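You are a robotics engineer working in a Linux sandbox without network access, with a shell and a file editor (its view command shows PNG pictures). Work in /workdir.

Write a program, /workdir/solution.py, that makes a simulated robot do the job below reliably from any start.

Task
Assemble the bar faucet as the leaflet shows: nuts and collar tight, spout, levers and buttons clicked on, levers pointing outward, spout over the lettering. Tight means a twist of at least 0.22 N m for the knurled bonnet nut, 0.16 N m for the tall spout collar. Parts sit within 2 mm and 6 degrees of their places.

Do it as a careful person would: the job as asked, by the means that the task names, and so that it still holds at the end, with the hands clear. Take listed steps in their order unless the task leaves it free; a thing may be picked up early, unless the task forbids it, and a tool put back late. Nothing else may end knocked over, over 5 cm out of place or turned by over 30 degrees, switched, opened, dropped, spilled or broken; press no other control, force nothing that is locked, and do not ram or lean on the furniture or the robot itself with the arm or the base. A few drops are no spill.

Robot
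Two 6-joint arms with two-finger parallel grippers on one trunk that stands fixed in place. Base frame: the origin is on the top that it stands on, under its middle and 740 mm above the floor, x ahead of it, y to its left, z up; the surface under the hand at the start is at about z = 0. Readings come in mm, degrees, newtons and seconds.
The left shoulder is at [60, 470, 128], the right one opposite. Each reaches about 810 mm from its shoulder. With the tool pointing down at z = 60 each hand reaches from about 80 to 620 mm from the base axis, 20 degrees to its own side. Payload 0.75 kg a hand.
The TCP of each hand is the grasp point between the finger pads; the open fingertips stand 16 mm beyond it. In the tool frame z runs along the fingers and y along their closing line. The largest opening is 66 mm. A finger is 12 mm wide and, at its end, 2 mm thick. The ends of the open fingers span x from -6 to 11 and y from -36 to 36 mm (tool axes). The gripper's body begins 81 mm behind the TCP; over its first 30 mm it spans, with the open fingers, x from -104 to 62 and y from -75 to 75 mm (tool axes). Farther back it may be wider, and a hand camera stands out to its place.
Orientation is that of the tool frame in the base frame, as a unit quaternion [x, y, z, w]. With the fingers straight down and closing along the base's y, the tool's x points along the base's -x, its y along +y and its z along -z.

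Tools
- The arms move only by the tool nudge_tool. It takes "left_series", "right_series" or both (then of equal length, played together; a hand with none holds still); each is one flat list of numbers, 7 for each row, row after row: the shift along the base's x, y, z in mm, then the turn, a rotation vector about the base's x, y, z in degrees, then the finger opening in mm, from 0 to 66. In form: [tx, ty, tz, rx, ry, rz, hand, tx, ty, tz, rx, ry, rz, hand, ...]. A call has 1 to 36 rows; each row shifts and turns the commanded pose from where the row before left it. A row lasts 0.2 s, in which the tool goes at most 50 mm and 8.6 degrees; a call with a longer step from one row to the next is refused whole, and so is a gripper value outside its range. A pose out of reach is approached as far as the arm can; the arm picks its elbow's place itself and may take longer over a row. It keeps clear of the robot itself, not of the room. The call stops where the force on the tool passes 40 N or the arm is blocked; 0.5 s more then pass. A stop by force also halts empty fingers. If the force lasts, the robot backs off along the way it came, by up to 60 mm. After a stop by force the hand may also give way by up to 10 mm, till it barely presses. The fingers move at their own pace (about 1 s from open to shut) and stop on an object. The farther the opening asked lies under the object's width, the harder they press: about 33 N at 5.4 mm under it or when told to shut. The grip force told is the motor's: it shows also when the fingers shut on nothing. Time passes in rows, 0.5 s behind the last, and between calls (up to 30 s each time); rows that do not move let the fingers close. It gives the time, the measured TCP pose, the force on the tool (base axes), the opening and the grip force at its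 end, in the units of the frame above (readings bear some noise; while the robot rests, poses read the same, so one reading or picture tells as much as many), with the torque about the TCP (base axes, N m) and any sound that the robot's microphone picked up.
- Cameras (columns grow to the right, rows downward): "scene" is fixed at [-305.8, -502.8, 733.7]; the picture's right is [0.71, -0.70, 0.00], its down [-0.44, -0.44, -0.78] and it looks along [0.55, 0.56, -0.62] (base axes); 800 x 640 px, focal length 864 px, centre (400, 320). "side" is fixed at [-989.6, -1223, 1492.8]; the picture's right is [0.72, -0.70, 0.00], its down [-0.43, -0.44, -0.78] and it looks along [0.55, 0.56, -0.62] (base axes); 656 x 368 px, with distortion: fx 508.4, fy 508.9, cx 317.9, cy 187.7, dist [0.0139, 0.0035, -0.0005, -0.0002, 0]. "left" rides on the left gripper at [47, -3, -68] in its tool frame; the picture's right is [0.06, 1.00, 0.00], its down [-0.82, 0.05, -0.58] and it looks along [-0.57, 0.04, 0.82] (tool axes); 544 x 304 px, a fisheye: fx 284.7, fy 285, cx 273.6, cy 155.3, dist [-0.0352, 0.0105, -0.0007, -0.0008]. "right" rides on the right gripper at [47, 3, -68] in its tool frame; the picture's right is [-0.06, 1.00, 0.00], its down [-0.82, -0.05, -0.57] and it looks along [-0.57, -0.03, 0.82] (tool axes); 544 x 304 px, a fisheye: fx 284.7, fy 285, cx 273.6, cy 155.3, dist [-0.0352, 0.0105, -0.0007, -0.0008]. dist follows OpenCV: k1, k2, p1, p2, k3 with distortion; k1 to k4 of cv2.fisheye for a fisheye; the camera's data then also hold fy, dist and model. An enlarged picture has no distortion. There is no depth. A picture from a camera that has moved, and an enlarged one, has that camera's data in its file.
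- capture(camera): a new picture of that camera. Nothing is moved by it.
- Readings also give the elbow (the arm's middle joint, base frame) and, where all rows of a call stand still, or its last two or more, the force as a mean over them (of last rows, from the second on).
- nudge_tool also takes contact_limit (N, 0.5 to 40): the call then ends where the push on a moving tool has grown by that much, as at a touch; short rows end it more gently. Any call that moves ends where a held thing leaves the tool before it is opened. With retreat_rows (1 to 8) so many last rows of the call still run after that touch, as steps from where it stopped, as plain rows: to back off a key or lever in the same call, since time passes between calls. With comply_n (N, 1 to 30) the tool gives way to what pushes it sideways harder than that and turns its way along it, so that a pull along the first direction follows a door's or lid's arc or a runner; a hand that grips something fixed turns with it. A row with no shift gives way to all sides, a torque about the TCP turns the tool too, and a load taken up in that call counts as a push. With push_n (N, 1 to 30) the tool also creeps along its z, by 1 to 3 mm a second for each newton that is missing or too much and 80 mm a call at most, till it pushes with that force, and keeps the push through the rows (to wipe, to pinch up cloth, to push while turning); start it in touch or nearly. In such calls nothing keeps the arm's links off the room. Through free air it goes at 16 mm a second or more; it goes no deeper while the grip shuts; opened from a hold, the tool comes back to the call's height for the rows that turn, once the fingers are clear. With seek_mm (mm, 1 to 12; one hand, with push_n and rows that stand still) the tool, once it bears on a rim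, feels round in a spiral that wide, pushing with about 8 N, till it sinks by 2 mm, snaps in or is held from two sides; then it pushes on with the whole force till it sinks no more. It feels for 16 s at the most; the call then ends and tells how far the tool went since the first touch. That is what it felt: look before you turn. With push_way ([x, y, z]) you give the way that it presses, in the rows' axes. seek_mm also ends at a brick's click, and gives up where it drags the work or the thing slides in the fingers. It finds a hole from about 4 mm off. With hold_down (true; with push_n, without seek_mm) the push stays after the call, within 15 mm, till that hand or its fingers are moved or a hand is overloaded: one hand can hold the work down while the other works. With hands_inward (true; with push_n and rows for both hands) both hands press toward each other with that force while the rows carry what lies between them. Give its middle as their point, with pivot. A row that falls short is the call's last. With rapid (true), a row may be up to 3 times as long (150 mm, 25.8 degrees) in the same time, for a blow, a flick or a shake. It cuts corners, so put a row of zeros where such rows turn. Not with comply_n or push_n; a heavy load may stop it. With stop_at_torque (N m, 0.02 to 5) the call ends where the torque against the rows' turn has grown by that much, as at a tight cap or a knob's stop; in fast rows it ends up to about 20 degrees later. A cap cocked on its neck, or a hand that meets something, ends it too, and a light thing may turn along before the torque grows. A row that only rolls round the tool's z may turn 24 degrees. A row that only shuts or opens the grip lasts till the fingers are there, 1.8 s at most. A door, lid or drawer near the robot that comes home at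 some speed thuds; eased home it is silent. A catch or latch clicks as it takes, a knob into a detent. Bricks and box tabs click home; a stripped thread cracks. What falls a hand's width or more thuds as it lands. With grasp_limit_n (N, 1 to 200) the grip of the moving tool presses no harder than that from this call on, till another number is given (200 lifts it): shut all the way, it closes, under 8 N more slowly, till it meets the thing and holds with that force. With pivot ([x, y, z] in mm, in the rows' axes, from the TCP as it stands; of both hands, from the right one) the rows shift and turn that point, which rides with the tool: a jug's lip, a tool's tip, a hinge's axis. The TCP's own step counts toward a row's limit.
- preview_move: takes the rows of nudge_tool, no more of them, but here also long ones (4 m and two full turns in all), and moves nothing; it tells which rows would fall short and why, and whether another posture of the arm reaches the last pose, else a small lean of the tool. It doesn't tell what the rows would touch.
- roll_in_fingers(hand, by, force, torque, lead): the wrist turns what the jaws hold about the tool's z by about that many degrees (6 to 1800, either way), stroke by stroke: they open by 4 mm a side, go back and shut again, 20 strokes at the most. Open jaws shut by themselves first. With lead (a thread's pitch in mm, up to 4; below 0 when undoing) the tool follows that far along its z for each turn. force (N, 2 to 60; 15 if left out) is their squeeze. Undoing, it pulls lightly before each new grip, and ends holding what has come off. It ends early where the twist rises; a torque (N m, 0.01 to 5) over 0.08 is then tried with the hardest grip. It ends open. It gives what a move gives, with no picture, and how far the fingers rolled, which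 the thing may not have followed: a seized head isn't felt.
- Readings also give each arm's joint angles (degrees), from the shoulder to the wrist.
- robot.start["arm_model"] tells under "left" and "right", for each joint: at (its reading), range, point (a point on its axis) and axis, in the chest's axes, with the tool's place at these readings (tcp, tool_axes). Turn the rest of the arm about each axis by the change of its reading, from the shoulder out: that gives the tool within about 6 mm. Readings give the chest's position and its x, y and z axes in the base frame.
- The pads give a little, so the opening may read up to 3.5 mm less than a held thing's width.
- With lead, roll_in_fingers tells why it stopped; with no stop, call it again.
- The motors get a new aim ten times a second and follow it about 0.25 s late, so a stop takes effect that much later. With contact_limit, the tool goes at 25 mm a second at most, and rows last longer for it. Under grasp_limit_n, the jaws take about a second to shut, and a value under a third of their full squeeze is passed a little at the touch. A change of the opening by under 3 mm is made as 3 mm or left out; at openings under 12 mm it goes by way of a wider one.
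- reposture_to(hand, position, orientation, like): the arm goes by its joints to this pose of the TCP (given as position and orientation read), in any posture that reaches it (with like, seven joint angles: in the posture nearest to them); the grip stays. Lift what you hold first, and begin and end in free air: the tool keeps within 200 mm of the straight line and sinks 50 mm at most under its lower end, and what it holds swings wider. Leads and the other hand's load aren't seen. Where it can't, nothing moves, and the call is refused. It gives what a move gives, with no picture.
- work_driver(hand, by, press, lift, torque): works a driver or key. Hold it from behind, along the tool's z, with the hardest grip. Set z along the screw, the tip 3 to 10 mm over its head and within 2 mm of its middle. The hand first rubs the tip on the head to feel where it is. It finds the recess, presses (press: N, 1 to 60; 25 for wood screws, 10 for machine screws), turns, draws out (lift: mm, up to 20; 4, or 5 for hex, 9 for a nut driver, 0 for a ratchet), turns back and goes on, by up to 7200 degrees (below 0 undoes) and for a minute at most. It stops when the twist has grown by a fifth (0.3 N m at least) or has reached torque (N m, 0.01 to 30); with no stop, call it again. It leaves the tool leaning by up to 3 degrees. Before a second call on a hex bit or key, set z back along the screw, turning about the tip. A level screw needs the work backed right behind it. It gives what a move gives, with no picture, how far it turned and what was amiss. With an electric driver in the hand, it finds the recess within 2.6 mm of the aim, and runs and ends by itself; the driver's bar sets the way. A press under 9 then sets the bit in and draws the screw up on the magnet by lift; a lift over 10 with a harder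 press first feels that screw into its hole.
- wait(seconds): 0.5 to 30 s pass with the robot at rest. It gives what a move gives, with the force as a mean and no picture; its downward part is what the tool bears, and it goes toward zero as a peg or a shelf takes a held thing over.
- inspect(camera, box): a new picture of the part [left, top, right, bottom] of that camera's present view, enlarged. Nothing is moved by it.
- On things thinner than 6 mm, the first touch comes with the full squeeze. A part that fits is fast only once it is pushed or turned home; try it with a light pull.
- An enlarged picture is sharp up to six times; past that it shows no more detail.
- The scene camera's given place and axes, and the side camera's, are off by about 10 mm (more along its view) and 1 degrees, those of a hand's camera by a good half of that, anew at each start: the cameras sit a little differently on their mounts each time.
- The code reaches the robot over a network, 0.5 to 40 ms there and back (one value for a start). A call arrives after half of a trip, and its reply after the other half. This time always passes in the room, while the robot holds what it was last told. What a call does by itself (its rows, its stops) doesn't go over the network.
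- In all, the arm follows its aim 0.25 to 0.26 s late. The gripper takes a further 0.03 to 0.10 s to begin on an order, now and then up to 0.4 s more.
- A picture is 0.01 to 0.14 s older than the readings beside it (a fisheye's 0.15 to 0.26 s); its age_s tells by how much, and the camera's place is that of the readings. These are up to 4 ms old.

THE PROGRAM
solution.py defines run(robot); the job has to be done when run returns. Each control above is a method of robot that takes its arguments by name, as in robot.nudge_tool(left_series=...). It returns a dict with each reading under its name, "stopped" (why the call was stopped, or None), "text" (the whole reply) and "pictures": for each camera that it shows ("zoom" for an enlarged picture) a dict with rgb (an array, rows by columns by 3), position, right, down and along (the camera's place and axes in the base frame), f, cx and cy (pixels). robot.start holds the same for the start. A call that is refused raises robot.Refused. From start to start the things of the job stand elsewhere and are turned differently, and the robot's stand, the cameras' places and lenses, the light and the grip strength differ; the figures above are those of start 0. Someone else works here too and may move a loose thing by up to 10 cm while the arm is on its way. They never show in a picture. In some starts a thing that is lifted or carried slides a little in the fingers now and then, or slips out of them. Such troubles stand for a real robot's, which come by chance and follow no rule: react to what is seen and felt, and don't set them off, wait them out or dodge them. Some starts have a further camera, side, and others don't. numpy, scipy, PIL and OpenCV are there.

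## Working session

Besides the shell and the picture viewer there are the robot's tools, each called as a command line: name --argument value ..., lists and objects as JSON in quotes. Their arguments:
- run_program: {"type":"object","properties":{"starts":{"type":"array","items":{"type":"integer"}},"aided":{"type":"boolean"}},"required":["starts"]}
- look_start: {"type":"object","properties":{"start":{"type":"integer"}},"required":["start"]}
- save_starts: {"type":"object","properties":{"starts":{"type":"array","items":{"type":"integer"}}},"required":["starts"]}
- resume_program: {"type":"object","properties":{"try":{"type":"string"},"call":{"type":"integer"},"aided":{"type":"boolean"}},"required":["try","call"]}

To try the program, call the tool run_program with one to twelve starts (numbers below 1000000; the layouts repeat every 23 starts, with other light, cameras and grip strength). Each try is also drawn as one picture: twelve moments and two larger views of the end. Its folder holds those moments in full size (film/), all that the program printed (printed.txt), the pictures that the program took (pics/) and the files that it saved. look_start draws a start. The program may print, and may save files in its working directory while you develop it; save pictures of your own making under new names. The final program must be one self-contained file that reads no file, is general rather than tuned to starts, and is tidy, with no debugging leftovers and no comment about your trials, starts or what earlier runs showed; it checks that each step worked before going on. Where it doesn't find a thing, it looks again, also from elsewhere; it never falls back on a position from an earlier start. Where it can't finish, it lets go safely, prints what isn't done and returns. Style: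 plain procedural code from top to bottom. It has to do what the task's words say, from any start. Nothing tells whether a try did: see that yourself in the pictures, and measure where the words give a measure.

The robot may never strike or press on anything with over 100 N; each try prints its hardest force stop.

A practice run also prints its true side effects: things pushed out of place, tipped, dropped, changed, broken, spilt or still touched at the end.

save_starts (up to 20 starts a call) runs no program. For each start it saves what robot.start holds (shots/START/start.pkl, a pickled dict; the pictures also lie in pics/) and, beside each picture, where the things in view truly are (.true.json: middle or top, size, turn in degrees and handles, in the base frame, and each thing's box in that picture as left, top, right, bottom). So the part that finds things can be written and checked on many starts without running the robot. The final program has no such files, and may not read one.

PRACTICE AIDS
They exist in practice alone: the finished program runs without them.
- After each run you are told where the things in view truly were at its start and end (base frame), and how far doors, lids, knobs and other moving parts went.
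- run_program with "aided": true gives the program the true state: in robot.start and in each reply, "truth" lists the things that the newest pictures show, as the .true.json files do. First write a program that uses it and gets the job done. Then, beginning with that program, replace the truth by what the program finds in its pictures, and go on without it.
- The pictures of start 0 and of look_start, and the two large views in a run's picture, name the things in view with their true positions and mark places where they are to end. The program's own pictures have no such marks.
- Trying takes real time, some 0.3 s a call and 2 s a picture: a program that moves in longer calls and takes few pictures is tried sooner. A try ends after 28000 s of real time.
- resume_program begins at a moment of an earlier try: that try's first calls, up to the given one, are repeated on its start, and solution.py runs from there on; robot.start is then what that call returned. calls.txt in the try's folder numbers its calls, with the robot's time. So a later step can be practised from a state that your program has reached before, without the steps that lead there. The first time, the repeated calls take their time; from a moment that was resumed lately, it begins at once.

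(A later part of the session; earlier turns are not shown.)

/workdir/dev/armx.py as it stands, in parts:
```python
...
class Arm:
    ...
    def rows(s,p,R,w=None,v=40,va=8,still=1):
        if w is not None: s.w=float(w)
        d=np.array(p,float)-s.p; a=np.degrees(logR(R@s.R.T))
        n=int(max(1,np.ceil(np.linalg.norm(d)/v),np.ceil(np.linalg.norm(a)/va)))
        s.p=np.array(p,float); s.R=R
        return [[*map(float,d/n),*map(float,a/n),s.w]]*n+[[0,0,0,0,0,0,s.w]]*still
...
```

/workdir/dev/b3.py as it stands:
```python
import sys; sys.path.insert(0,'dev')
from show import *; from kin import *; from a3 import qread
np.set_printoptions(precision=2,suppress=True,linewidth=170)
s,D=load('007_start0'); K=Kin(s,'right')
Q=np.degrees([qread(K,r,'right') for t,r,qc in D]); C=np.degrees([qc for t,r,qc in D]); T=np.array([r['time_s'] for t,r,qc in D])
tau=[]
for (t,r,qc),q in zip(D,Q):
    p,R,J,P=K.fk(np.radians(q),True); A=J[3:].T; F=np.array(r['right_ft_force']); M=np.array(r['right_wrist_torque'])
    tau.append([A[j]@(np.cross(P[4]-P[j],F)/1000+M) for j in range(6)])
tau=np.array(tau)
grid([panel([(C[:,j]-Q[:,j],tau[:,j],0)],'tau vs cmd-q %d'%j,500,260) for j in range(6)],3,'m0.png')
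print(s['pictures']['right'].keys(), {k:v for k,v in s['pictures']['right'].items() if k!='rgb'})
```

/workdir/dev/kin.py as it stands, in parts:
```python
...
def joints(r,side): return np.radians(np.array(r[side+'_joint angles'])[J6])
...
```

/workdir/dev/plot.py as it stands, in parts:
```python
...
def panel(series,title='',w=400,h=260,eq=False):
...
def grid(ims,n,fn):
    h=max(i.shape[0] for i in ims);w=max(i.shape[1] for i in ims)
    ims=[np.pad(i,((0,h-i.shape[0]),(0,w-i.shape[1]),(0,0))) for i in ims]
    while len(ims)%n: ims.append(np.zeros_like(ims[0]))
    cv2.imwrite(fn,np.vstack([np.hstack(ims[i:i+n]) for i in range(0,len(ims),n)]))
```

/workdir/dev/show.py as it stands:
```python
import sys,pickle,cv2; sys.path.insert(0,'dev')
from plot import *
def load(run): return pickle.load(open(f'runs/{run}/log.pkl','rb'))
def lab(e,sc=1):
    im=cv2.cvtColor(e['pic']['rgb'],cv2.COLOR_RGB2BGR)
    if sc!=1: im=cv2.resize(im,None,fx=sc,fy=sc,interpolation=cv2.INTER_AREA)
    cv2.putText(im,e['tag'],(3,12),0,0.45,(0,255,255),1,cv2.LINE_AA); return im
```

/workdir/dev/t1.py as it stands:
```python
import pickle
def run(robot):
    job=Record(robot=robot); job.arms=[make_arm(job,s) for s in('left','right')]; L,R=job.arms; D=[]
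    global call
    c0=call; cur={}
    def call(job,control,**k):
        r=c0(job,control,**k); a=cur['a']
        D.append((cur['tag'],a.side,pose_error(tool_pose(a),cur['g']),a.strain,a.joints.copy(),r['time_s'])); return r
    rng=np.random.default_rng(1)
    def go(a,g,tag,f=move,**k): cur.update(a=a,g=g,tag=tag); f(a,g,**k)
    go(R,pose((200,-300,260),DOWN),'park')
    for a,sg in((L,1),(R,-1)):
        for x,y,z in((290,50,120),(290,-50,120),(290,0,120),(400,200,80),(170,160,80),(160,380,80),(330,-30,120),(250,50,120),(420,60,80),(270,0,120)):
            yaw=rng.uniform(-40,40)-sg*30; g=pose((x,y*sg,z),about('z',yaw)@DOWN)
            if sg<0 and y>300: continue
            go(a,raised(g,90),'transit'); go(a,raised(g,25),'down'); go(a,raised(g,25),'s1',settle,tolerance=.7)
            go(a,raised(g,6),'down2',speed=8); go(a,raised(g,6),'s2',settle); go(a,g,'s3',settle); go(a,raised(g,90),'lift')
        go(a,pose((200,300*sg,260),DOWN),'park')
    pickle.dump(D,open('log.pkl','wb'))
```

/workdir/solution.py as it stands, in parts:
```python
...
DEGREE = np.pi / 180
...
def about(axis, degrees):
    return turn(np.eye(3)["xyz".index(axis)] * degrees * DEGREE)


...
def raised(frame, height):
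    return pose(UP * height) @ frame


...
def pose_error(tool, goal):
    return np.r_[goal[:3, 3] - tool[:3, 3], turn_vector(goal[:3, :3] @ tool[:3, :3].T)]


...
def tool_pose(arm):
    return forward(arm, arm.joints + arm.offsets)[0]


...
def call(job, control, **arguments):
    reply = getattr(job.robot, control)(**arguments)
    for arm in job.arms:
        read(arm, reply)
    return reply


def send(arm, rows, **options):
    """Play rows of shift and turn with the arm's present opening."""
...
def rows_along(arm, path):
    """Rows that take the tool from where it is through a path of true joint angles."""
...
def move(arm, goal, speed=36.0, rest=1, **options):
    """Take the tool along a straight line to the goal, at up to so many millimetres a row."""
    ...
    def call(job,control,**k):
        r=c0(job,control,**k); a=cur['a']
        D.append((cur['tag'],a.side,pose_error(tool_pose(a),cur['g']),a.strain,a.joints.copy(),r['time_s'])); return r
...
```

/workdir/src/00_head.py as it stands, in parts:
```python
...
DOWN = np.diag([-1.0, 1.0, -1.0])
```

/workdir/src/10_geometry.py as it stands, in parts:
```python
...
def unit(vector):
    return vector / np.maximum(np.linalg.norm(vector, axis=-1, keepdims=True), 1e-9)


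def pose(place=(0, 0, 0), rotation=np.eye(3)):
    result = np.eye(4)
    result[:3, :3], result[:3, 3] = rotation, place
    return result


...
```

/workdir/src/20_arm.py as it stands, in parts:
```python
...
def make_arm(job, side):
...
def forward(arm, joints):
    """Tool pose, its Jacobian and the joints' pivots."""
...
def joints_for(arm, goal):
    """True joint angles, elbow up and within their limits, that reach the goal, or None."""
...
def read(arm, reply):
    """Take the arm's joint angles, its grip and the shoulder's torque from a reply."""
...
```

```bash
cd /workdir; cat > dev/off.py <<'EOF'
import pickle,glob,sys,time
sys.path.insert(0,'dev')
from plot import *
exec(''.join(open(f).read() for f in sorted(glob.glob('src/*.py'))))
np.set_printoptions(precision=2,suppress=True,linewidth=170)
def fake_job(start):
    job=Record(robot=Record(start=start)); job.arms=[make_arm(job,s) for s in('left','right')]; return job
EOF
python3 -c "
exec(open('dev/off.py').read())
job=fake_job(pickle.load(open('shots/1/start.pkl','rb'))); L,R=job.arms
for z in (20,120,170,220,270,320):
    print(z,[ (r,None if q is None else int(np.degrees(q[4]))) for r in (90,120,200,300,400,450,500,550,600,630) for q in [joints_for(L,pose((60+r*.6,470-r*.8,z),DOWN))]])
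t=time.time(); [joints_for(L,pose((300,0,100),DOWN)) for i in range(100)]; print((time.time()-t)*10,'ms')
"
```

```text
20 [(90, 55), (120, 49), (200, 44), (300, 47), (400, 54), (450, 60), (500, 67), (550, 76), (600, None), (630, None)]
120 [(90, 83), (120, 78), (200, 69), (300, 67), (400, 72), (450, 76), (500, 82), (550, 93), (600, None), (630, None)]
170 [(90, 93), (120, 88), (200, 80), (300, 77), (400, 81), (450, 85), (500, 92), (550, 106), (600, None), (630, None)]
220 [(90, 102), (120, 98), (200, 90), (300, 87), (400, 90), (450, 94), (500, 102), (550, None), (600, None), (630, None)]
270 [(90, 110), (120, 106), (200, 99), (300, 96), (400, 100), (450, 105), (500, None), (550, None), (600, None), (630, None)]
320 [(90, 118), (120, 114), (200, 109), (300, 106), (400, 111), (450, 120), (500, None), (550, None), (600, None), (630, None)]
0.7692337036132812 ms
```

```bash
cd /workdir; ls shots/3 shots/3/pics; python3 -c "
import json,glob,numpy as np
for k in range(12):
    T={}
    for f in glob.glob(f'shots/{k}/pics/*.true.json'):
        d=json.load(open(f)); d=d if isinstance(d,list) else d.get('things',d)
        for t in d: T[(t['name'],tuple(t['centre']))]=t
    b=[t for t in T.values() if 'body' in t['name']][0]; c=np.array(b['centre'][:2]); a=np.radians(b['yaw']+180); u=np.array([np.cos(a),np.sin(a)])
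    print(k,c,'L',[int(np.linalg.norm(c+s*51*u-[60,470])) for s in(1,0,-1)],'R',[int(np.linalg.norm(c+s*51*u-[60,-470])) for s in(1,0,-1)],' '.join('%s(%d,%d%s)'%(n.split()[-1][:4] if 'lever' not in n else n[:4],*t['centre'][:2],' t%d'%t['tilt'] if t['tilt'] not in(0,90,3,180) else '') for (n,_),t in sorted(T.items()) if any(w in n for w in('seal','cartr','nut','collar','blue b','cover'))))
"
```

```text
shots/3:
pics
start.pkl

shots/3/pics:
000_left.json
000_left.png
000_left.true.json
000_right.json
000_right.png
000_right.true.json
000_scene.json
000_scene.png
000_scene.true.json
000_side.json
000_side.png
000_side.true.json
0 [248.   7.] L [452, 499, 547] R [559, 512, 466] blue(193,-230) cove(385,316) nut(290,-369 t19) nut(394,91) seal(196,168) seal(324,412) seal(429,202) coll(325,-207) cart(151,-26) cart(263,320)
1 [330.  -1.] L [498, 542, 588] R [585, 541, 498] blue(163,-136) cove(370,246) nut(172,-284) nut(479,-336) seal(163,113) seal(206,30) seal(219,141 t53) coll(211,-47) cart(197,231) cart(320,307)
2 [275. -40.] L [506, 553, 600] R [526, 480, 435] blue(97,-197) cove(112,312) nut(230,-431) nut(409,-87) seal(173,56) seal(205,381) seal(366,9) coll(66,-298) cart(275,255) cart(365,79)
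3 [307.   2.] L [484, 529, 574] R [578, 532, 488] blue(166,-366) cove(476,299 t7) nut(253,-408) nut(517,-249) seal(174,137) seal(319,453) seal(336,125) coll(172,-251) cart(189,183) cart(335,301)
4 [321.  10.] L [486, 528, 572] R [592, 546, 501] blue(452,47) cove(490,291 t5) nut(213,-68) nut(329,-371) seal(175,429) seal(212,1) seal(278,378 t51) coll(232,-382) cart(325,305) cart(398,154)
5 [289. -30.] L [505, 549, 595] R [543, 496, 449] blue(460,-380) cove(408,286) nut(141,-186 t19) nut(173,-247) seal(39,163) seal(96,144) seal(363,205) coll(458,-302) cart(133,319) cart(281,260)
6 [303. -44.] L [522, 568, 615] R [534, 490, 447] blue(455,-392) cove(416,236 t7) nut(125,-296) nut(326,-427) seal(133,218) seal(197,168) seal(408,-96) coll(176,-154) cart(139,164) cart(275,255)
7 [261. -42.] L [503, 550, 597] R [520, 472, 426] blue(98,-310) cove(370,276) nut(255,131) nut(417,-142) seal(105,144) seal(141,46) seal(434,-41) coll(231,-457) cart(256,295) cart(299,275)
8 [274. -36.] L [501, 549, 597] R [528, 483, 440] blue(271,-457) cove(372,298) nut(188,-262) nut(421,-123) seal(100,150) seal(132,259) seal(158,138) coll(103,-292) cart(177,259) cart(303,252)
9 [325.  10.] L [487, 530, 575] R [593, 548, 504] blue(451,-46) cove(446,91 t4) nut(383,-373) nut(492,-275) seal(89,92) seal(230,83) seal(503,261) coll(290,-391) cart(169,274) cart(325,305)
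10 [301.   6.] L [475, 522, 570] R [576, 533, 491] blue(370,-208) cove(429,264) nut(175,-133) nut(244,-400) seal(292,279) seal(364,175) seal(453,64) coll(166,-237) cart(322,324) cart(413,-94)
11 [325.  10.] L [487, 530, 575] R [593, 548, 504] blue(272,-385 t22) cove(433,236) nut(224,-281) nut(420,-386) seal(241,422) seal(445,351) seal(463,23) coll(378,-236) cart(325,305) cart(418,122)
```

```bash
cd /workdir
sed -i 's/(290,-50,120),/(310,10,110),/; s/(330,-30,120)/(330,30,110)/; s/raised(g,90)/raised(g,70)/g' dev/t1.py; cat src/00* src/10* src/20* dev/t1.py > solution.py
```

```text
(no output)
```

run_program --starts '[1]'

```text
start 1: the program ran to its end; ended at 413 s after 356 calls; force stops 0; side effects: none; picture: runs/011_start1/film.png
truly, at the start (base frame, mm): brass tap body middle [330.0, -1.0, 36.0], turned -88.0 degrees; chrome deck cover middle [370.0, 246.0, 18.0], turned 180.0 degrees; seat seal middle [206.0, 30.0, 5.0], turned 147.0 degrees; seat seal middle [163.0, 113.0, 5.0], turned -106.0 degrees; seat seal middle [219.0, 141.0, 10.0], turned 35.0 degrees; valve cartridge middle [320.0, 307.0, 33.0], turned -88.0 degrees; valve cartridge middle [197.0, 231.0, 23.0], turned 9.0 degrees; knurled bonnet nut middle [172.0, -284.0, 16.0], turned 8.0 degrees; knurled bonnet nut middle [479.0, -336.0, 16.0], turned 156.0 degrees; tall spout collar middle [211.0, -47.0, 18.0], turned 13.0 degrees; red banded lever middle [310.0, -202.0, 24.0], turned -90.0 degrees; blue banded lever middle [163.0, -136.0, 14.0], turned -160.0 degrees; index button middle [430.0, -165.0, 16.0], turned -90.0 degrees; index button middle [430.0, -225.0, 16.0], turned -90.0 degrees; gooseneck spout middle [375.0, -310.0, 100.0], turned -90.0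 degrees; valve parts board middle [332.0, 263.0, 5.0], turned -88.0 degrees
truly, at the end (base frame, mm): brass tap body middle [330.0, -1.0, 36.0], turned -88.0 degrees; chrome deck cover middle [370.0, 246.0, 18.0], turned 180.0 degrees; seat seal middle [206.0, 30.0, 5.0], turned 147.0 degrees; seat seal middle [163.0, 113.0, 5.0], turned -106.0 degrees; seat seal middle [219.0, 141.0, 10.0], turned 35.0 degrees; valve cartridge middle [320.0, 307.0, 33.0], turned -88.0 degrees; valve cartridge middle [197.0, 231.0, 23.0], turned 9.0 degrees; knurled bonnet nut middle [172.0, -284.0, 16.0], turned 8.0 degrees; knurled bonnet nut middle [479.0, -336.0, 16.0], turned 156.0 degrees; tall spout collar middle [211.0, -47.0, 18.0], turned 13.0 degrees; red banded lever middle [310.0, -202.0, 24.0], turned -90.0 degrees; blue banded lever middle [163.0, -136.0, 14.0], turned -160.0 degrees; index button middle [430.0, -165.0, 16.0], turned -90.0 degrees; index button middle [430.0, -225.0, 16.0], turned -90.0 degrees; gooseneck spout middle [375.0, -310.0, 100.0], turned -90.0 degrees; valve parts board middle [332.0, 263.0, 5.0], turned -88.0 degrees
```

```bash
cd /workdir; python3 -c "
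import pickle,numpy as np
np.set_printoptions(precision=1,suppress=True,linewidth=170)
D=pickle.load(open('runs/011_start1/log.pkl','rb'))
for t,s,e,st,q,tm in D[:70]: print(t,e[:3],np.degrees(e[3:]),round(st,1))
import collections; print(collections.Counter(d[0] for d in D))
"
```

```text
park [  1.3  -0.8 -10.3] [-1.2  1.  -0. ] 1.6
transit [-1.3 -1.7  4.7] [-0.2 -0.2 -0.3] -1.7
down [ 0.8  2.  -4.4] [0.5 0.2 0.2] -1.7
s1 [ 1.3  1.4 -0.8] [0.3 0.1 0.2] -1.3
s1 [ 0.6 -0.5  1.4] [-0.  -0.1  0.1] -1.8
s1 [ 0.5 -0.8  1.7] [-0.1 -0.1  0.2] -2.1
s1 [-0.  -1.4  1.7] [-0.3  0.  -0.2] -1.6
s1 [-0.4 -0.6  0.2] [-0.2  0.1 -0.2] -2.0
s1 [-0.6 -0.2 -0.3] [-0.1  0.1  0.1] -1.9
down2 [-0.6  2.9 -5.7] [0.9 0.2 0.1] -1.8
s2 [ 0.8 -0.1  1.6] [ 0.4 -0.1  0.1] -1.5
s2 [ 0.8 -0.2  1.8] [ 0.3 -0.   0.2] -1.1
s2 [-1.2 -1.8  1.8] [-0.1  0.4 -0.4] -1.2
s2 [ 0.8 -1.4  1.3] [-0.1 -0.1  0.1] -1.5
s2 [ 0.2 -0.2 -0.2] [0.2 0.  0.1] -1.6
s3 [-1.6  2.5 -4.8] [1.  0.5 0. ] -1.2
s3 [-0.1 -0.3  1.1] [0.5 0.3 0.1] -1.2
s3 [ 0.  -0.4  1.4] [0.4 0.3 0.1] -1.9
s3 [ 0.2 -0.6  1.4] [0.3 0.2 0.1] -1.2
s3 [ 0.8 -1.2  1.4] [ 0.1  0.1 -0.2] -1.0
s3 [ 0.3 -0.6  0.7] [ 0.3  0.2 -0.2] -1.7
s3 [-0.1  0.   0.2] [ 0.4  0.2 -0. ] -0.6
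lift [-0.9  2.   3.8] [-0.1 -0.   0. ] -1.2
transit [-0.6 -0.   0.3] [-0.6  0.3 -0.2] -2.3
down [-0.   1.6 -4.7] [0.4 0.5 0.3] 2.9
s1 [ 1.   0.2 -1.9] [ 0.3 -0.1  0.1] 4.0
s1 [-0.4 -0.2  1. ] [ 0.4  0.3 -0.3] 3.9
down2 [ 0.9 -2.2  1.8] [-0.4 -0.1 -0. ] -1.7
s2 [ 0.4 -1.5  2.7] [-0.2 -0.  -0.1] -2.1
s2 [-0.4 -0.1  1.3] [-0.   0.1  0.2] -1.8
s2 [-0.3 -0.2  1.1] [-0.1  0.   0.2] -2.0
s2 [1.2 0.5 0.9] [ 0.1 -0.3  0. ] -1.1
s2 [-0.2 -0.1  0.9] [-0.1  0.  -0.4] -0.8
s3 [-0.5  0.6 -5.1] [ 0.1  0.1 -0. ] -2.2
s3 [-0.9  1.1 -1.4] [ 0.3  0.2 -0. ] -1.5
s3 [-0.1 -0.   2.9] [ 0.1  0.1 -0. ] -0.3
s3 [ 1.2 -1.5  2.4] [-0.4 -0.4  0.3] -1.5
s3 [ 0.8 -0.9  1.7] [-0.2 -0.3  0. ] -1.4
s3 [ 0.   0.4 -0.9] [ 0.1 -0.1  0. ] -1.7
lift [-1.3  1.2 -2.6] [0.4 0.4 0. ] -2.2
transit [-1.8  0.1 -1.6] [-0.  -0.7 -0.4] -1.4
down [ 0.3  0.7 -1.7] [ 0.4 -0.4 -0.1] 4.5
s1 [ 0.9 -0.3 -1. ] [0.  0.3 0.2] 3.0
s1 [ 0.9 -0.3 -1.3] [0.1 0.3 0.2] 2.7
s1 [ 0.7  0.9 -1.3] [0.5 0.1 0.2] 2.6
s1 [-0.5  0.3 -0.7] [0.6 0.2 0. ] 3.5
down2 [ 0.2 -1.6  3.5] [-0.3 -0.1  0.1] -1.9
s2 [ 0.2 -2.   5.2] [-0.5 -0.2 -0.3] -1.8
s2 [-0.4 -0.7  2.1] [-0.3 -0.1 -0.3] -1.0
s2 [-0.3  0.1  0. ] [-0.1 -0.  -0.1] -1.6
s3 [-0.5  1.2 -3.2] [ 0.3  0.2 -0.1] -1.1
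s3 [-0.2  1.2 -1.7] [0.1 0.2 0.1] -1.1
s3 [ 1.2 -0.6  2.4] [-0.3 -0.2  0.2] -0.8
s3 [ 1.4 -1.   2.4] [-0.4 -0.2  0.2] -1.4
s3 [ 1.  -0.3  0.7] [-0.3 -0.1  0.2] -1.9
s3 [ 0.6  0.2 -0.2] [-0.2 -0.1 -0. ] -1.3
s3 [ 0.1  0.2 -0.3] [-0.1 -0.1 -0.1] -1.4
lift [-1.8  1.7 -1.1] [ 0.2  0.  -0.1] -2.6
transit [ -0.6   1.1 -10.4] [0.2 1.3 0.3] 3.2
down [ 2.  -2.   2.2] [-0.3  0.  -0.3] -2.0
s1 [ 1.8 -2.3  3.5] [-0.2 -0.3 -0.2] -1.6
s1 [ 0.6 -1.5  2.2] [ 0.  -0.1 -0.2] -1.2
s1 [-0.9 -0.2  0.3] [ 0.3  0.2 -0. ] -1.8
s1 [-0.7  0.3  0.1] [0.3 0.2 0.1] -1.0
s1 [ 0.3  0.1 -1.6] [-0.2  0.1 -0. ] -1.8
s1 [ 0.2  0.3 -1.6] [-0.2  0.1  0. ] -1.7
s1 [-0.6  2.5 -0. ] [ 0.5  0.4 -0. ] -1.2
s1 [ 0.5  0.6 -0.2] [ 0.1 -0.1 -0. ] -1.3
down2 [-1.  0. -2.] [ 0.3  0.1 -0. ] -2.0
s2 [-1.  -1.3  0.4] [-0.2  0.1  0.1] -1.2
Counter({'s2': 105, 's3': 102, 's1': 70, 'transit': 19, 'down': 19, 'down2': 19, 'lift': 19, 'park': 3})
```

```bash
cd /workdir; cat >> dev/b3.py <<'EOF'
kp=np.radians([200,130,227,25,37,10]); Aim=Q-C-tau/kp; n=np.arange(len(Aim))
print(np.corrcoef(Aim.T)); print('lag1',[np.corrcoef(Aim[1:,j],Aim[:-1,j])[0,1].round(2) for j in range(6)], Aim.std(0))
grid([panel([(n,Aim[:,2]),(n,Aim[:,4]),(n,Aim[:,1])],'aim elbow blue, wrist green, shoulder red',1500,300),np.hstack([panel([(Aim[:,2],Aim[:,4],0)],'elbow v wrist',500,300),panel([(Aim[:,2],Aim[:,1],0)],'elbow v shoulder',500,300),panel([(Aim[:,3],Aim[:,0],0)],'fore v waist',500,300)])],1,'m0.png')
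EOF
python3 dev/b3.py | tail -8
```

```text
dict_keys(['position', 'right', 'down', 'along', 'f', 'cx', 'cy', 'fy', 'dist', 'model', 'age_s', 'rgb']) {'position': array([ 284. , -122.8,  295.1]), 'right': array([ 0.06,  1.  , -0.01]), 'down': array([ 0.82, -0.04,  0.57]), 'along': array([ 0.57, -0.04, -0.82]), 'f': 284.7, 'cx': 273.6, 'cy': 155.3, 'fy': 285.0, 'dist': array([-0.04,  0.01, -0.  , -0.  ]), 'model': 'fisheye', 'age_s': 0.201}
[[ 1.    0.07 -0.2  -0.39  0.12  0.27]
 [ 0.07  1.   -0.8  -0.18  0.73  0.25]
 [-0.2  -0.8   1.    0.21 -0.83 -0.31]
 [-0.39 -0.18  0.21  1.   -0.05 -0.41]
 [ 0.12  0.73 -0.83 -0.05  1.    0.23]
 [ 0.27  0.25 -0.31 -0.41  0.23  1.  ]]
lag1 [np.float64(0.34), np.float64(0.38), np.float64(0.5), np.float64(0.48), np.float64(0.24), np.float64(0.37)] [0.1  0.27 0.33 0.18 0.5  0.2 ]
```

View /workdir/m0.png

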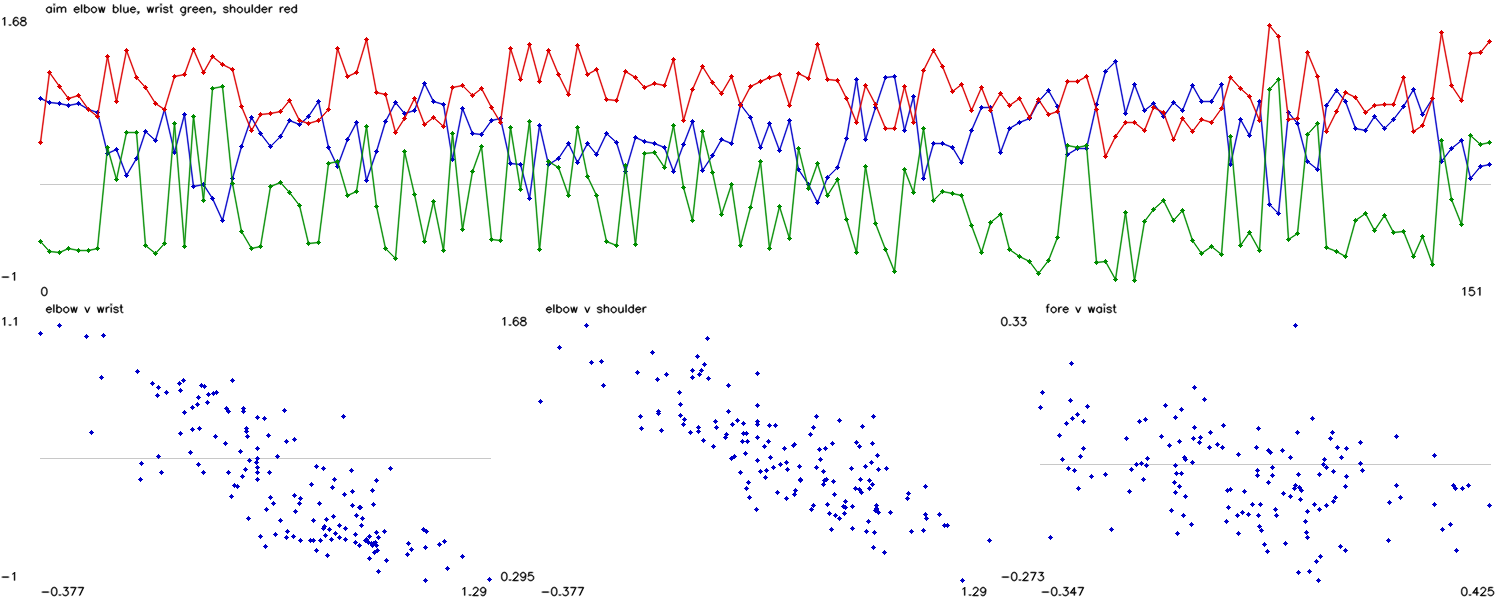

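```bash
cd /workdir; cat > dev/t1.py <<'EOF'
import pickle
def run(robot):
    job=Record(robot=robot); job.arms=[make_arm(job,s) for s in('left','right')]; L,R=job.arms; D=[]
    rng=np.random.default_rng(int(abs(robot.start['left_position'][0])))
    move(R,pose((200,-300,260),DOWN)); a=L
    g=pose((290,50,180),DOWN)
    r=call(job,'reposture_to',hand='left',position=list(g[:3,3]),orientation=list(Rotation.from_matrix(DOWN).as_quat())); cmd=g
    def go(g,n,tag,rest=1):
        nonlocal cmd
        e=pose_error(cmd,g)/np.repeat([1,DEGREE],3); n=max(n,int(np.linalg.norm(e[:3])/35)+1,int(np.linalg.norm(e[3:])/8)+1); cmd=g
        r=send(a,[e/n]*n+[np.zeros(6)]*rest); D.append((tag,n,joints_for(a,g),a.joints.copy(),pose_error(tool_pose(a),g),a.strain,r['time_s']))
    for k in range(22):
        x,y,z=((290,50,120),(290,0,120),(400,200,80),(170,160,80),(160,380,80),(250,50,120),(420,120,90),(310,10,110))[k%8]
        n=(1,8)[k%2 if k<8 or k>15 else 1-k%2]
        g=pose((x,y,z),about('z',rng.uniform(-70,10))@DOWN)
        go(raised(g,70),1,'transit'); go(raised(g,30),n+2,'down')
        g=raised(g,30)
        for i in range(5): g=pose(np.r_[rng.normal(0,1.2,2),0])@g; go(g,n,'trim')
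        for i in range(5): g=raised(g,-6); go(g,n,'step')
        go(raised(g,70),1,'lift')
    pickle.dump((dict(robot.start),D),open('log.pkl','wb'))
EOF
cat src/00* src/10* src/20* dev/t1.py > solution.py
```

```text
(no output)
```

run_program --starts '[1,5]'

```text
start 1: the program ran to its end; ended at 484 s after 288 calls; force stops 0; side effects: none; picture: runs/012_start1/film.png
truly, at the start (base frame, mm): brass tap body middle [330.0, -1.0, 36.0], turned -88.0 degrees; chrome deck cover middle [370.0, 246.0, 18.0], turned 180.0 degrees; seat seal middle [206.0, 30.0, 5.0], turned 147.0 degrees; seat seal middle [163.0, 113.0, 5.0], turned -106.0 degrees; seat seal middle [219.0, 141.0, 10.0], turned 35.0 degrees; valve cartridge middle [320.0, 307.0, 33.0], turned -88.0 degrees; valve cartridge middle [197.0, 231.0, 23.0], turned 9.0 degrees; knurled bonnet nut middle [172.0, -284.0, 16.0], turned 8.0 degrees; knurled bonnet nut middle [479.0, -336.0, 16.0], turned 156.0 degrees; tall spout collar middle [211.0, -47.0, 18.0], turned 13.0 degrees; red banded lever middle [310.0, -202.0, 24.0], turned -90.0 degrees; blue banded lever middle [163.0, -136.0, 14.0], turned -160.0 degrees; index button middle [430.0, -165.0, 16.0], turned -90.0 degrees; index button middle [430.0, -225.0, 16.0], turned -90.0 degrees; gooseneck spout middle [375.0, -310.0, 100.0], turned -90.0 degrees; valve parts board middle [332.0, 263.0, 5.0], turned -88.0 degrees
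truly, at the end (base frame, mm): brass tap body middle [330.0, -1.0, 36.0], turned -88.0 degrees; chrome deck cover middle [370.0, 246.0, 18.0], turned 180.0 degrees; seat seal middle [206.0, 30.0, 5.0], turned 147.0 degrees; seat seal middle [163.0, 113.0, 5.0], turned -106.0 degrees; seat seal middle [219.0, 141.0, 10.0], turned 35.0 degrees; valve cartridge middle [320.0, 307.0, 33.0], turned -88.0 degrees; valve cartridge middle [197.0, 231.0, 23.0], turned 9.0 degrees; knurled bonnet nut middle [172.0, -284.0, 16.0], turned 8.0 degrees; knurled bonnet nut middle [479.0, -336.0, 16.0], turned 156.0 degrees; tall spout collar middle [211.0, -47.0, 18.0], turned 13.0 degrees; red banded lever middle [310.0, -202.0, 24.0], turned -90.0 degrees; blue banded lever middle [163.0, -136.0, 14.0], turned -160.0 degrees; index button middle [430.0, -165.0, 16.0], turned -90.0 degrees; index button middle [430.0, -225.0, 16.0], turned -90.0 degrees; gooseneck spout middle [375.0, -310.0, 100.0], turned -90.0 degrees; valve parts board middle [332.0, 263.0, 5.0], turned -88.0 degrees

start 5: the program ran to its end; ended at 484 s after 288 calls; force stops 0; side effects: none; picture: runs/012_start5/film.png
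truly, at the start (base frame, mm): brass tap body middle [289.0, -30.0, 36.0], turned -94.0 degrees; chrome deck cover middle [408.0, 286.0, 18.0], turned 12.0 degrees; seat seal middle [39.0, 163.0, 5.0], turned -63.0 degrees; seat seal middle [363.0, 205.0, 15.0], turned -74.0 degrees; seat seal middle [96.0, 144.0, 5.0], turned -64.0 degrees; valve cartridge middle [281.0, 260.0, 33.0], turned -89.0 degrees; valve cartridge middle [133.0, 319.0, 23.0], turned -15.0 degrees; knurled bonnet nut middle [173.0, -247.0, 26.0], turned -48.0 degrees; knurled bonnet nut middle [141.0, -186.0, 21.0], turned 172.0 degrees; tall spout collar middle [458.0, -302.0, 18.0], turned 89.0 degrees; red banded lever middle [260.0, -252.0, 24.0], turned -90.0 degrees; blue banded lever middle [460.0, -380.0, 14.0], turned -32.0 degrees; index button middle [380.0, -215.0, 16.0], turned -90.0 degrees; index button middle [380.0, -275.0, 16.0], turned -90.0 degrees; gooseneck spout middle [325.0, -360.0, 100.0], turned -90.0 degrees; valve parts board middle [292.0, 215.0, 5.0], turned -89.0 degrees
truly, at the end (base frame, mm): brass tap body middle [288.0, -26.0, 36.0], turned -92.0 degrees; chrome deck cover middle [408.0, 286.0, 18.0], turned 12.0 degrees; seat seal middle [39.0, 163.0, 5.0], turned -63.0 degrees; seat seal middle [363.0, 205.0, 15.0], turned -74.0 degrees; seat seal middle [96.0, 144.0, 5.0], turned -64.0 degrees; valve cartridge middle [281.0, 260.0, 33.0], turned -89.0 degrees; valve cartridge middle [133.0, 319.0, 23.0], turned -15.0 degrees; knurled bonnet nut middle [173.0, -247.0, 26.0], turned -48.0 degrees; knurled bonnet nut middle [141.0, -186.0, 21.0], turned 172.0 degrees; tall spout collar middle [458.0, -302.0, 18.0], turned 89.0 degrees; red banded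 lever middle [260.0, -252.0, 24.0], turned -90.0 degrees; blue banded lever middle [460.0, -380.0, 14.0], turned -32.0 degrees; index button middle [380.0, -215.0, 16.0], turned -90.0 degrees; index button middle [380.0, -275.0, 16.0], turned -90.0 degrees; gooseneck spout middle [325.0, -360.0, 100.0], turned -90.0 degrees; valve parts board middle [292.0, 215.0, 5.0], turned -89.0 degrees
```

```bash
cd /workdir; cat > dev/b4.py <<'EOF'
exec(open('dev/off.py').read())
P=[]
for run in('012_start1','012_start5'):
    s,D=pickle.load(open(f'runs/{run}/log.pkl','rb')); a=fake_job(s).arms[0]
    C=np.degrees([d[2] for d in D]); Q=np.degrees([d[3] for d in D]); N=np.array([d[1] for d in D]); tag=np.array([d[0] for d in D]); E=np.array([d[4] for d in D])
    pre=C[1:]-Q[:-1]; post=(C-Q)[1:]; small=np.isin(tag[1:],['trim','step'])
    for j in range(5):
        P.append(panel([(np.clip(pre[m,j],-3,3),post[m,j],0) for m in(small&(N[1:]<4),small&(N[1:]>4),~small)],'joint %d: lag after v asked (1 row blue, 8 green, big red)'%j,380,260))
    dE=np.diff(E,axis=0); 
    for t in('trim','step'):
        for m in(N[1:]<4,N[1:]>4):
            m=m&(tag[1:]==t); u=unit(np.array([forward(a,np.radians(q))[0][:2,3]-[60,470] for q in Q[1:][m]])); e=E[1:][m]; de=dE[m]
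            f=lambda e:np.c_[(e[:,:2]*u).sum(1),np.cross(u,e[:,:2]),e[:,2]]
            print(run,t,N[1:][m][0],'err mean',f(e).mean(0),'sd',f(e).std(0),'change mean',f(de).mean(0),'sd',f(de).std(0))
grid(P,5,'m0.png')
EOF
python3 dev/b4.py 2>&1 | grep -v -i -e warn -e lambda
```

```text
012_start1 trim 1 err mean [-23.86  -0.92  24.89] sd [11.84 15.2  13.93] change mean [0.15 0.02 0.55] sd [0.91 0.94 1.11]
012_start1 trim 8 err mean [-24.02  -4.74  26.63] sd [12.37  8.97 12.42] change mean [0.29 0.01 0.62] sd [0.81 0.93 1.2 ]
012_start1 step 1 err mean [-24.21  -0.97  22.62] sd [12.15 15.07 13.76] change mean [-0.12  0.01 -0.98] sd [0.78 0.22 1.48]
012_start1 step 8 err mean [-24.34  -4.9   24.51] sd [12.33  9.43 11.95] change mean [-0.12 -0.02 -0.52] sd [0.73 0.26 1.42]
012_start5 trim 1 err mean [-39.98 -19.41  37.82] sd [26.52 46.34 21.02] change mean [ 0.17  0.01 -0.04] sd [0.75 0.82 2.62]
012_start5 trim 8 err mean [-37.8  -32.81  41.82] sd [24.04 28.43 16.21] change mean [0.21 0.08 0.33] sd [0.87 0.81 2.45]
012_start5 step 1 err mean [-40.17 -19.43  35.18] sd [26.56 46.36 21.08] change mean [-0.07 -0.01 -0.56] sd [0.76 0.22 1.6 ]
012_start5 step 8 err mean [-38.3 -32.7  39.4] sd [23.77 28.47 16.36] change mean [-0.12 -0.01 -0.56] sd [0.69 0.33 2.53]
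```

View /workdir/m0.png

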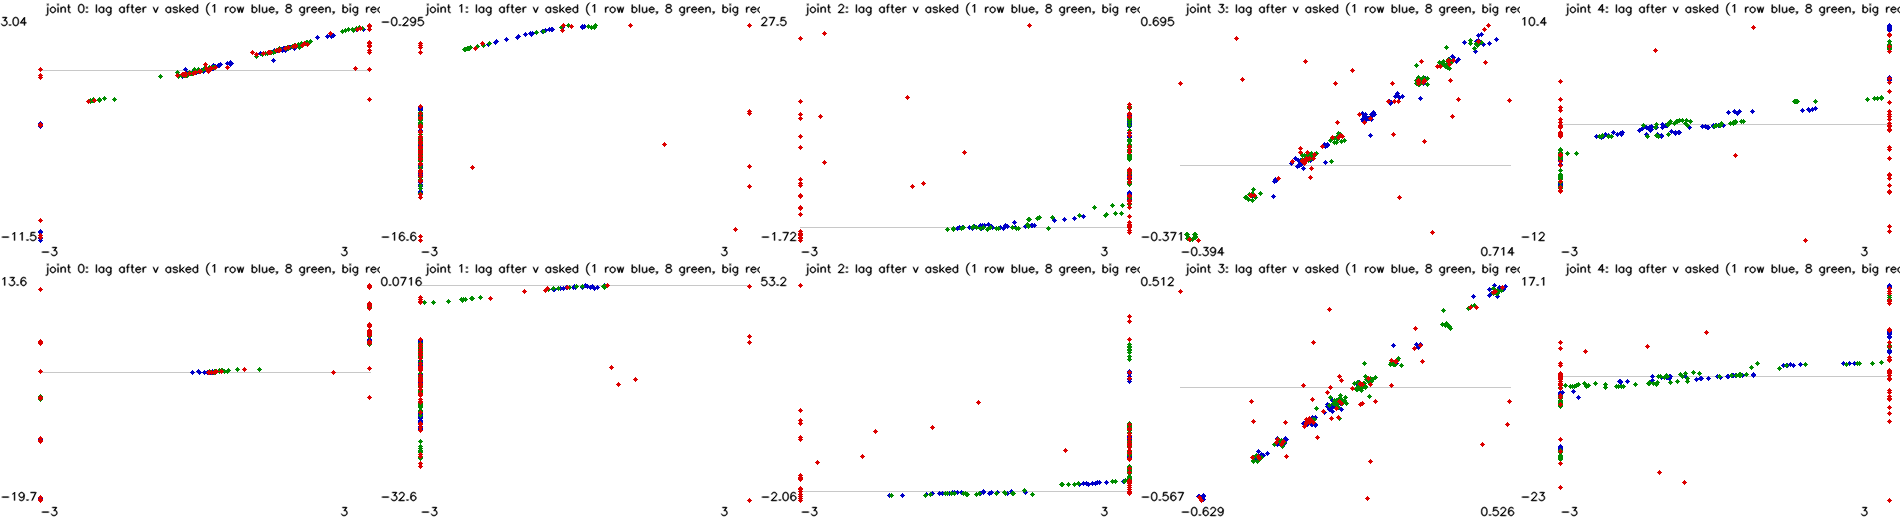

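```bash
cd /workdir; python3 -c "
exec(open('dev/off.py').read())
np.set_printoptions(precision=1)
for run in('012_start1','012_start5'):
  s,D=pickle.load(open(f'runs/{run}/log.pkl','rb'))
  for i,d in enumerate(D[:105]):
    if d[0] in('transit','lift') or D[i+1][0]=='lift' : print(d[0],d[1],d[4][:3],np.degrees(d[4][3:]),round(d[5],1),np.degrees(d[2]).round(),round(d[6]-D[i-1][6],1))
"
```

```text
transit 6 [-0.2 -1.9  9.1] [-1.1 -0.6 -0.4] -0.9 [61. 25. 63.  0. 93. 21.] -478.6
step 1 [-0.8 -0.5  5.2] [-0.7 -0.4 -0.2] -1.0 [61. 24. 77.  0. 79. 21.] 1.0
lift 3 [-0.4 -1.2 22.2] [-2.5 -1.4 -0.2] 2.7 [61. 23. 65.  0. 92. 21.] 1.3
transit 7 [-0.1 -1.7  7.2] [-1.  -0.4  0.1] -2.4 [ 64.  37.  41.   0. 101.  73.] 2.2
step 8 [ 1.9 -0.1 16.1] [-1.6 -0.7  0.1] 1.0 [64. 35. 58.  0. 86. 73.] 2.4
lift 3 [ 2.   0.2 15. ] [-1.4 -0.6  0.1] -0.6 [ 64.  36.  43.   0. 101.  73.] 1.3
transit 7 [ 2.8  2.3 18.6] [-1.4 -1.6 -0.1] 2.6 [38. 16. 84.  0. 80.  6.] 2.2
step 1 [ 1.5 -0.4  3.8] [-0.4 -0.5 -0.2] -2.1 [39. 19. 93.  0. 68.  6.] 1.0
lift 3 [ 2.6 -0.9 23.2] [-1.9 -2.3 -0.2] 3.1 [39. 15. 85.  0. 80.  6.] 1.3
transit 7 [-0.7  0.8 10.1] [-1.5 -0.5 -0.1] 2.7 [ 70.  -4. 109.   0.  74.  16.] 2.1
step 8 [1.9 0.3 4. ] [-0.3 -0.1 -0.2] -1.7 [ 70.   1. 118.   0.  61.  16.] 2.4
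lift 3 [ 3.  -2.8 18. ] [-2.2 -0.7 -0.1] 2.6 [ 70.  -4. 110.   0.  74.  16.] 1.3
transit 7 [-1.  40.1  9.5] [-1.2 -1.2  9.5] -0.5 [ 42. -43. 141.   0.  83.  41.] 2.0
step 1 [-1.5 46.1  4.5] [-0.5 -0.4 10.4] -0.9 [ 42. -39. 152.   0.  66.  41.] 1.0
lift 3 [ 0.3 43.3 12.6] [-1.8 -1.5 10.4] 1.8 [ 42. -43. 141.   0.  83.  41.] 1.3
transit 10 [-2.4 43.9 12.9] [-1.4 -0.1  9.8] -2.2 [66. 21. 69.  0. 90. -3.] 2.7
step 8 [-1.7 44.7 10.6] [-1.2  0.1 10.3] -1.6 [66. 22. 80.  0. 78. -3.] 2.3
lift 3 [-1.7 44.2 20.4] [-2.1 -0.4 10.2] -0.8 [66. 21. 69.  0. 90. -3.] 1.4
transit 6 [ 0.5 45.7 16.4] [-1.6 -1.1 10.7] -1.8 [44. 30. 59.  0. 90. 16.] 2.0
step 1 [-0.3 45.7 10.9] [-1.3 -0.6 10.3] -2.1 [44. 32. 70.  0. 78. 15.] 0.9
lift 3 [-0.2 45.2 18. ] [-1.8 -1.2 10.3] -1.5 [44. 30. 59.  0. 91. 15.] 1.4
transit 5 [-26.   20.7  18.4] [-1.2 -0.3  5.7] -2.4 [61. 37. 44.  0. 99. 12.] 1.5
step 8 [-24.   17.9  38.3] [-2.8 -1.3  6.1] 3.2 [62. 35. 60.  0. 84. 12.] 2.3
lift 3 [-24.4  18.8  23.2] [-1.5 -0.5  6. ] -2.5 [62. 36. 46.  0. 98. 12.] 1.4
transit 4 [-24.4  22.3  38.8] [-2.9 -1.8  6.6] 3.7 [61. 25. 63.  0. 93. 38.] 1.5
transit 7 [-0.2 -1.   8.8] [-0.8 -0.4 -0.3] -1.2 [61. 25. 63.  0. 93. 10.] -478.6
step 1 [-0.3 -1.4  1.7] [-0.3 -0.2  0.1] -2.3 [62. 26. 74.  0. 80. 11.] 0.9
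lift 3 [ 0.1 -1.2 14.7] [-1.4 -0.8  0.2] 0.9 [62. 25. 62.  0. 93. 11.] 1.4
transit 3 [-0.2 -1.1  7.7] [-0.7 -0.3 -0. ] -2.6 [ 64.  37.  41.   0. 101.  36.] 1.3
step 8 [-0.7 -2.4 19.3] [-2.  -0.9  0. ] 1.6 [64. 35. 59.  0. 86. 36.] 2.4
lift 3 [-0.5 -1.5 14.6] [-1.3 -0.6  0.1] -0.3 [ 64.  36.  43.   0. 101.  36.] 1.3
transit 7 [-0.2 -1.5 21.1] [-1.6 -2.2  0.1] 4.2 [38. 16. 84. -0. 80. -4.] 2.2
step 1 [ 0.2 -0.8  2.8] [-0.2 -0.5 -0. ] -1.7 [37. 20. 91. -0. 69. -5.] 0.9
lift 3 [ 0.7 -1.3 23.2] [-1.7 -2.5 -0. ] 4.0 [37. 16. 83. -0. 81. -5.] 1.4
transit 7 [-3.9 -1.  14.6] [-1.9 -0.7  0.2] 3.2 [ 70.  -4. 109.   0.  74.   7.] 2.1
step 8 [-1.2 -1.8  4.2] [-0.2 -0.1  0.2] -1.4 [ 71.   1. 118.   0.  61.   7.] 2.3
lift 3 [ 0.2 -3.3 18.5] [-2.1 -0.8  0.3] 2.9 [ 71.  -4. 110.   0.  74.   7.] 1.4
transit 7 [ -3.8 102.2  13.8] [-1.7 -1.5 25.9] 0.2 [ 42. -43. 141.   0.  83.  33.] 1.6
step 1 [ -5.3 104.5   6.7] [-0.7 -0.7 25.9] -1.4 [ 42. -38. 152.   0.  66.  33.] 1.0
lift 3 [ -4.7 104.3  16.7] [-1.9 -1.9 26. ] 2.3 [ 42. -43. 140.   0.  83.  33.] 1.3
transit 10 [-2.3 92.7 21.8] [-2.1 -1.1 24.5] -3.1 [66. 21. 69.  0. 90. 30.] 2.9
step 8 [-0.5 90.6 34.5] [-3.  -1.8 24.8] 2.1 [65. 22. 81.  0. 78. 29.] 2.3
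lift 3 [-0.5 91.6 19.2] [-1.4 -0.8 24.9] -2.3 [65. 20. 70.  0. 90. 29.] 1.4
transit 6 [ 36.9 106.6  13.4] [-1.1 -1.1 26.6] -3.0 [44. 30. 59.  0. 90. 17.] 1.5
step 1 [ 36.6 102.1  31.7] [-2.6 -2.6 26.6] 3.7 [45. 32. 70.  0. 78. 17.] 0.9
lift 3 [ 35.3 104.3  17.1] [-1.2 -1.1 26.7] -2.7 [45. 30. 59.  0. 91. 17.] 1.2
transit 5 [-69.1  -0.1  35.9] [ -1.6  -0.7 -10.5] -2.2 [61. 37. 44.  0. 99. -4.] 0.7
step 8 [-64.2  -2.4  54. ] [ -3.2  -1.3 -10. ] 2.4 [61. 37. 58. -0. 86. -4.] 2.4
lift 3 [-65.4  -0.1  38.6] [ -1.6  -0.4 -10. ] -2.4 [ 61.  37.  43.   0. 100.  -4.] 1.3
transit 6 [-66.5   1.4  56.7] [-3.1 -2.2 -9.5] 4.5 [61. 25. 63.  0. 93. 36.] 2.0
```

```bash
cd /workdir; python3 - <<'EOF'
s=open('dev/t1.py').read()
s=s.replace('(160,380,80)','(280,330,80)').replace('(290,0,120)','(280,10,120)')
s=s.replace("    pickle.dump(","""    go(pose((260,330,200),DOWN),1,'x'); seen={}
    for rr,az in ((100,-20),(120,-20),(140,-45),(170,-80)):
        for z in (10,80,160,240):
            out=''
            for yaw in range(-135,181,45):
                g=pose((60+rr*np.cos(az*DEGREE),470+rr*np.sin(az*DEGREE),z),about('z',az+yaw)@DOWN); q=joints_for(a,g)
                if q is None: out+='x'; continue
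                q0=a.joints; rows=rows_along(a,[q0+(q-q0)*f for f in np.linspace(0,1,16)[1:]])
                t=robot.preview_move(left_series=[float(v) for r in rows[:36] for v in(*r,30)])['text']
                ok='every row is in reach' in t; out+='.' if ok else 'N'
                if not ok and len(seen)<3: seen[t]=1; print(t[:600])
            print(rr,z,out)
    go(pose((170,160,150),about('z',-10)@DOWN),1,'x'); e=pose_error(cmd,pose((160,380,150),about('z',-9)@DOWN))/np.repeat([1,DEGREE],3)
    print([l for l in send(a,[e/7]*7)['text'].split('\\n') if 'right' not in l[:6]])
    pickle.dump(""")
open('dev/t1.py','w').write(s)
EOF
cat src/00* src/10* src/20* dev/t1.py > solution.py; sed -i "s/'012_start1','012_start5'/'013_start1',/; s/s,D=pickle.load(open(f'runs\/{run}\/log.pkl','rb'));/s,D=pickle.load(open(f'runs\/{run}\/log.pkl','rb')); D=D[:-2];/; s/grid(P,5/grid(P,3/; s/380,260/520,330/" dev/b4.py
```

```text
(no output)
```

run_program --starts '[1]'

```text
start 1: the program ran to its end; ended at 494 s after 403 calls; force stops 0; side effects: none; picture: runs/013_start1/film.png
truly, at the start (base frame, mm): brass tap body middle [330.0, -1.0, 36.0], turned -88.0 degrees; chrome deck cover middle [370.0, 246.0, 18.0], turned 180.0 degrees; seat seal middle [206.0, 30.0, 5.0], turned 147.0 degrees; seat seal middle [163.0, 113.0, 5.0], turned -106.0 degrees; seat seal middle [219.0, 141.0, 10.0], turned 35.0 degrees; valve cartridge middle [320.0, 307.0, 33.0], turned -88.0 degrees; valve cartridge middle [197.0, 231.0, 23.0], turned 9.0 degrees; knurled bonnet nut middle [172.0, -284.0, 16.0], turned 8.0 degrees; knurled bonnet nut middle [479.0, -336.0, 16.0], turned 156.0 degrees; tall spout collar middle [211.0, -47.0, 18.0], turned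 13.0 degrees; red banded lever middle [310.0, -202.0, 24.0], turned -90.0 degrees; blue banded lever middle [163.0, -136.0, 14.0], turned -160.0 degrees; index button middle [430.0, -165.0, 16.0], turned -90.0 degrees; index button middle [430.0, -225.0, 16.0], turned -90.0 degrees; gooseneck spout middle [375.0, -310.0, 100.0], turned -90.0 degrees; valve parts board middle [332.0, 263.0, 5.0], turned -88.0 degrees
truly, at the end (base frame, mm): brass tap body middle [330.0, -1.0, 36.0], turned -88.0 degrees; chrome deck cover middle [370.0, 246.0, 18.0], turned 180.0 degrees; seat seal middle [206.0, 30.0, 5.0], turned 147.0 degrees; seat seal middle [163.0, 113.0, 5.0], turned -106.0 degrees; seat seal middle [219.0, 141.0, 10.0], turned 35.0 degrees; valve cartridge middle [320.0, 307.0, 33.0], turned -88.0 degrees; valve cartridge middle [197.0, 231.0, 23.0], turned 9.0 degrees; knurled bonnet nut middle [172.0, -284.0, 16.0], turned 8.0 degrees; knurled bonnet nut middle [479.0, -336.0, 16.0], turned 156.0 degrees; tall spout collar middle [211.0, -47.0, 18.0], turned 13.0 degrees; red banded lever middle [310.0, -202.0, 24.0], turned -90.0 degrees; blue banded lever middle [163.0, -136.0, 14.0], turned -160.0 degrees; index button middle [430.0, -165.0, 16.0], turned -90.0 degrees; index button middle [430.0, -225.0, 16.0], turned -90.0 degrees; gooseneck spout middle [375.0, -310.0, 100.0], turned -90.0 degrees; valve parts board middle [332.0, 263.0, 5.0], turned -88.0 degrees
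left hand would fall short: row 19, 20, 21, 22, 23, 24, 25, 26, 27, 28, 29, 30 (row 19: the arm would meet the robot's body; short by 7.0 mm and 5.0 degrees; no clear posture reaches the last pose from here)
left hand would fall short: row 10, 11, 12, 13, 14, 15 (row 10: the arm would meet the robot's body; short by 7.0 mm and 4.0 degrees; no clear posture reaches the last pose from here)
left hand would fall short: row 11, 12, 13, 14, 15 (row 11: the arm would meet the robot's body; short by 4.0 mm and 1.0 degrees; no clear posture reaches the last pose from here)
100 10 NNNNNNNx
100 80 NNNNNNNx
100 160 .......x
100 240 .......x
120 10 NNNNNNNx
120 80 NNNNNNNx
120 160 .......x
120 240 .......x
140 10 NNN.NNNx
140 80 NNN.NNNx
140 160 .......x
140 240 .......x
170 10 .....N.x
170 80 .......x
170 160 .......x
170 240 .......x
['time_s: 493.5', 'left_position: [161.5, 348.8, 121.0]', 'left_orientation: [0.082, 0.997, 0.009, -0.008]', 'left_ft_force: [0.6, 11.4, -4.7]', 'left_wrist_torque: [0.17, 0.31, 0.04]', 'left_width: 65.9', 'left_grasp_force: 0.0', 'left_joint angles: [50.1, -35.1, 0.0, 142.0, -0.1, 74.7, 40.7]', 'left_elbow: [-20.0, 564.9, 407.9]', "left joints allow a turn about the tool's z of: [210.0, -130.0]", 'the left upper arm leant on something, up to 22 N', 'chest position: [-0.0, 0.0, 128.0]', 'chest axes: [[1.0, 0.0001, 0.0], [-0.0001, 1.0, 0.0], [0.0, 0.0, 1.0]]', 'stops so far: 1', 'stopped in row 7 (left hand): the arm was blocked; the commanded pose is now the measured one']
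```

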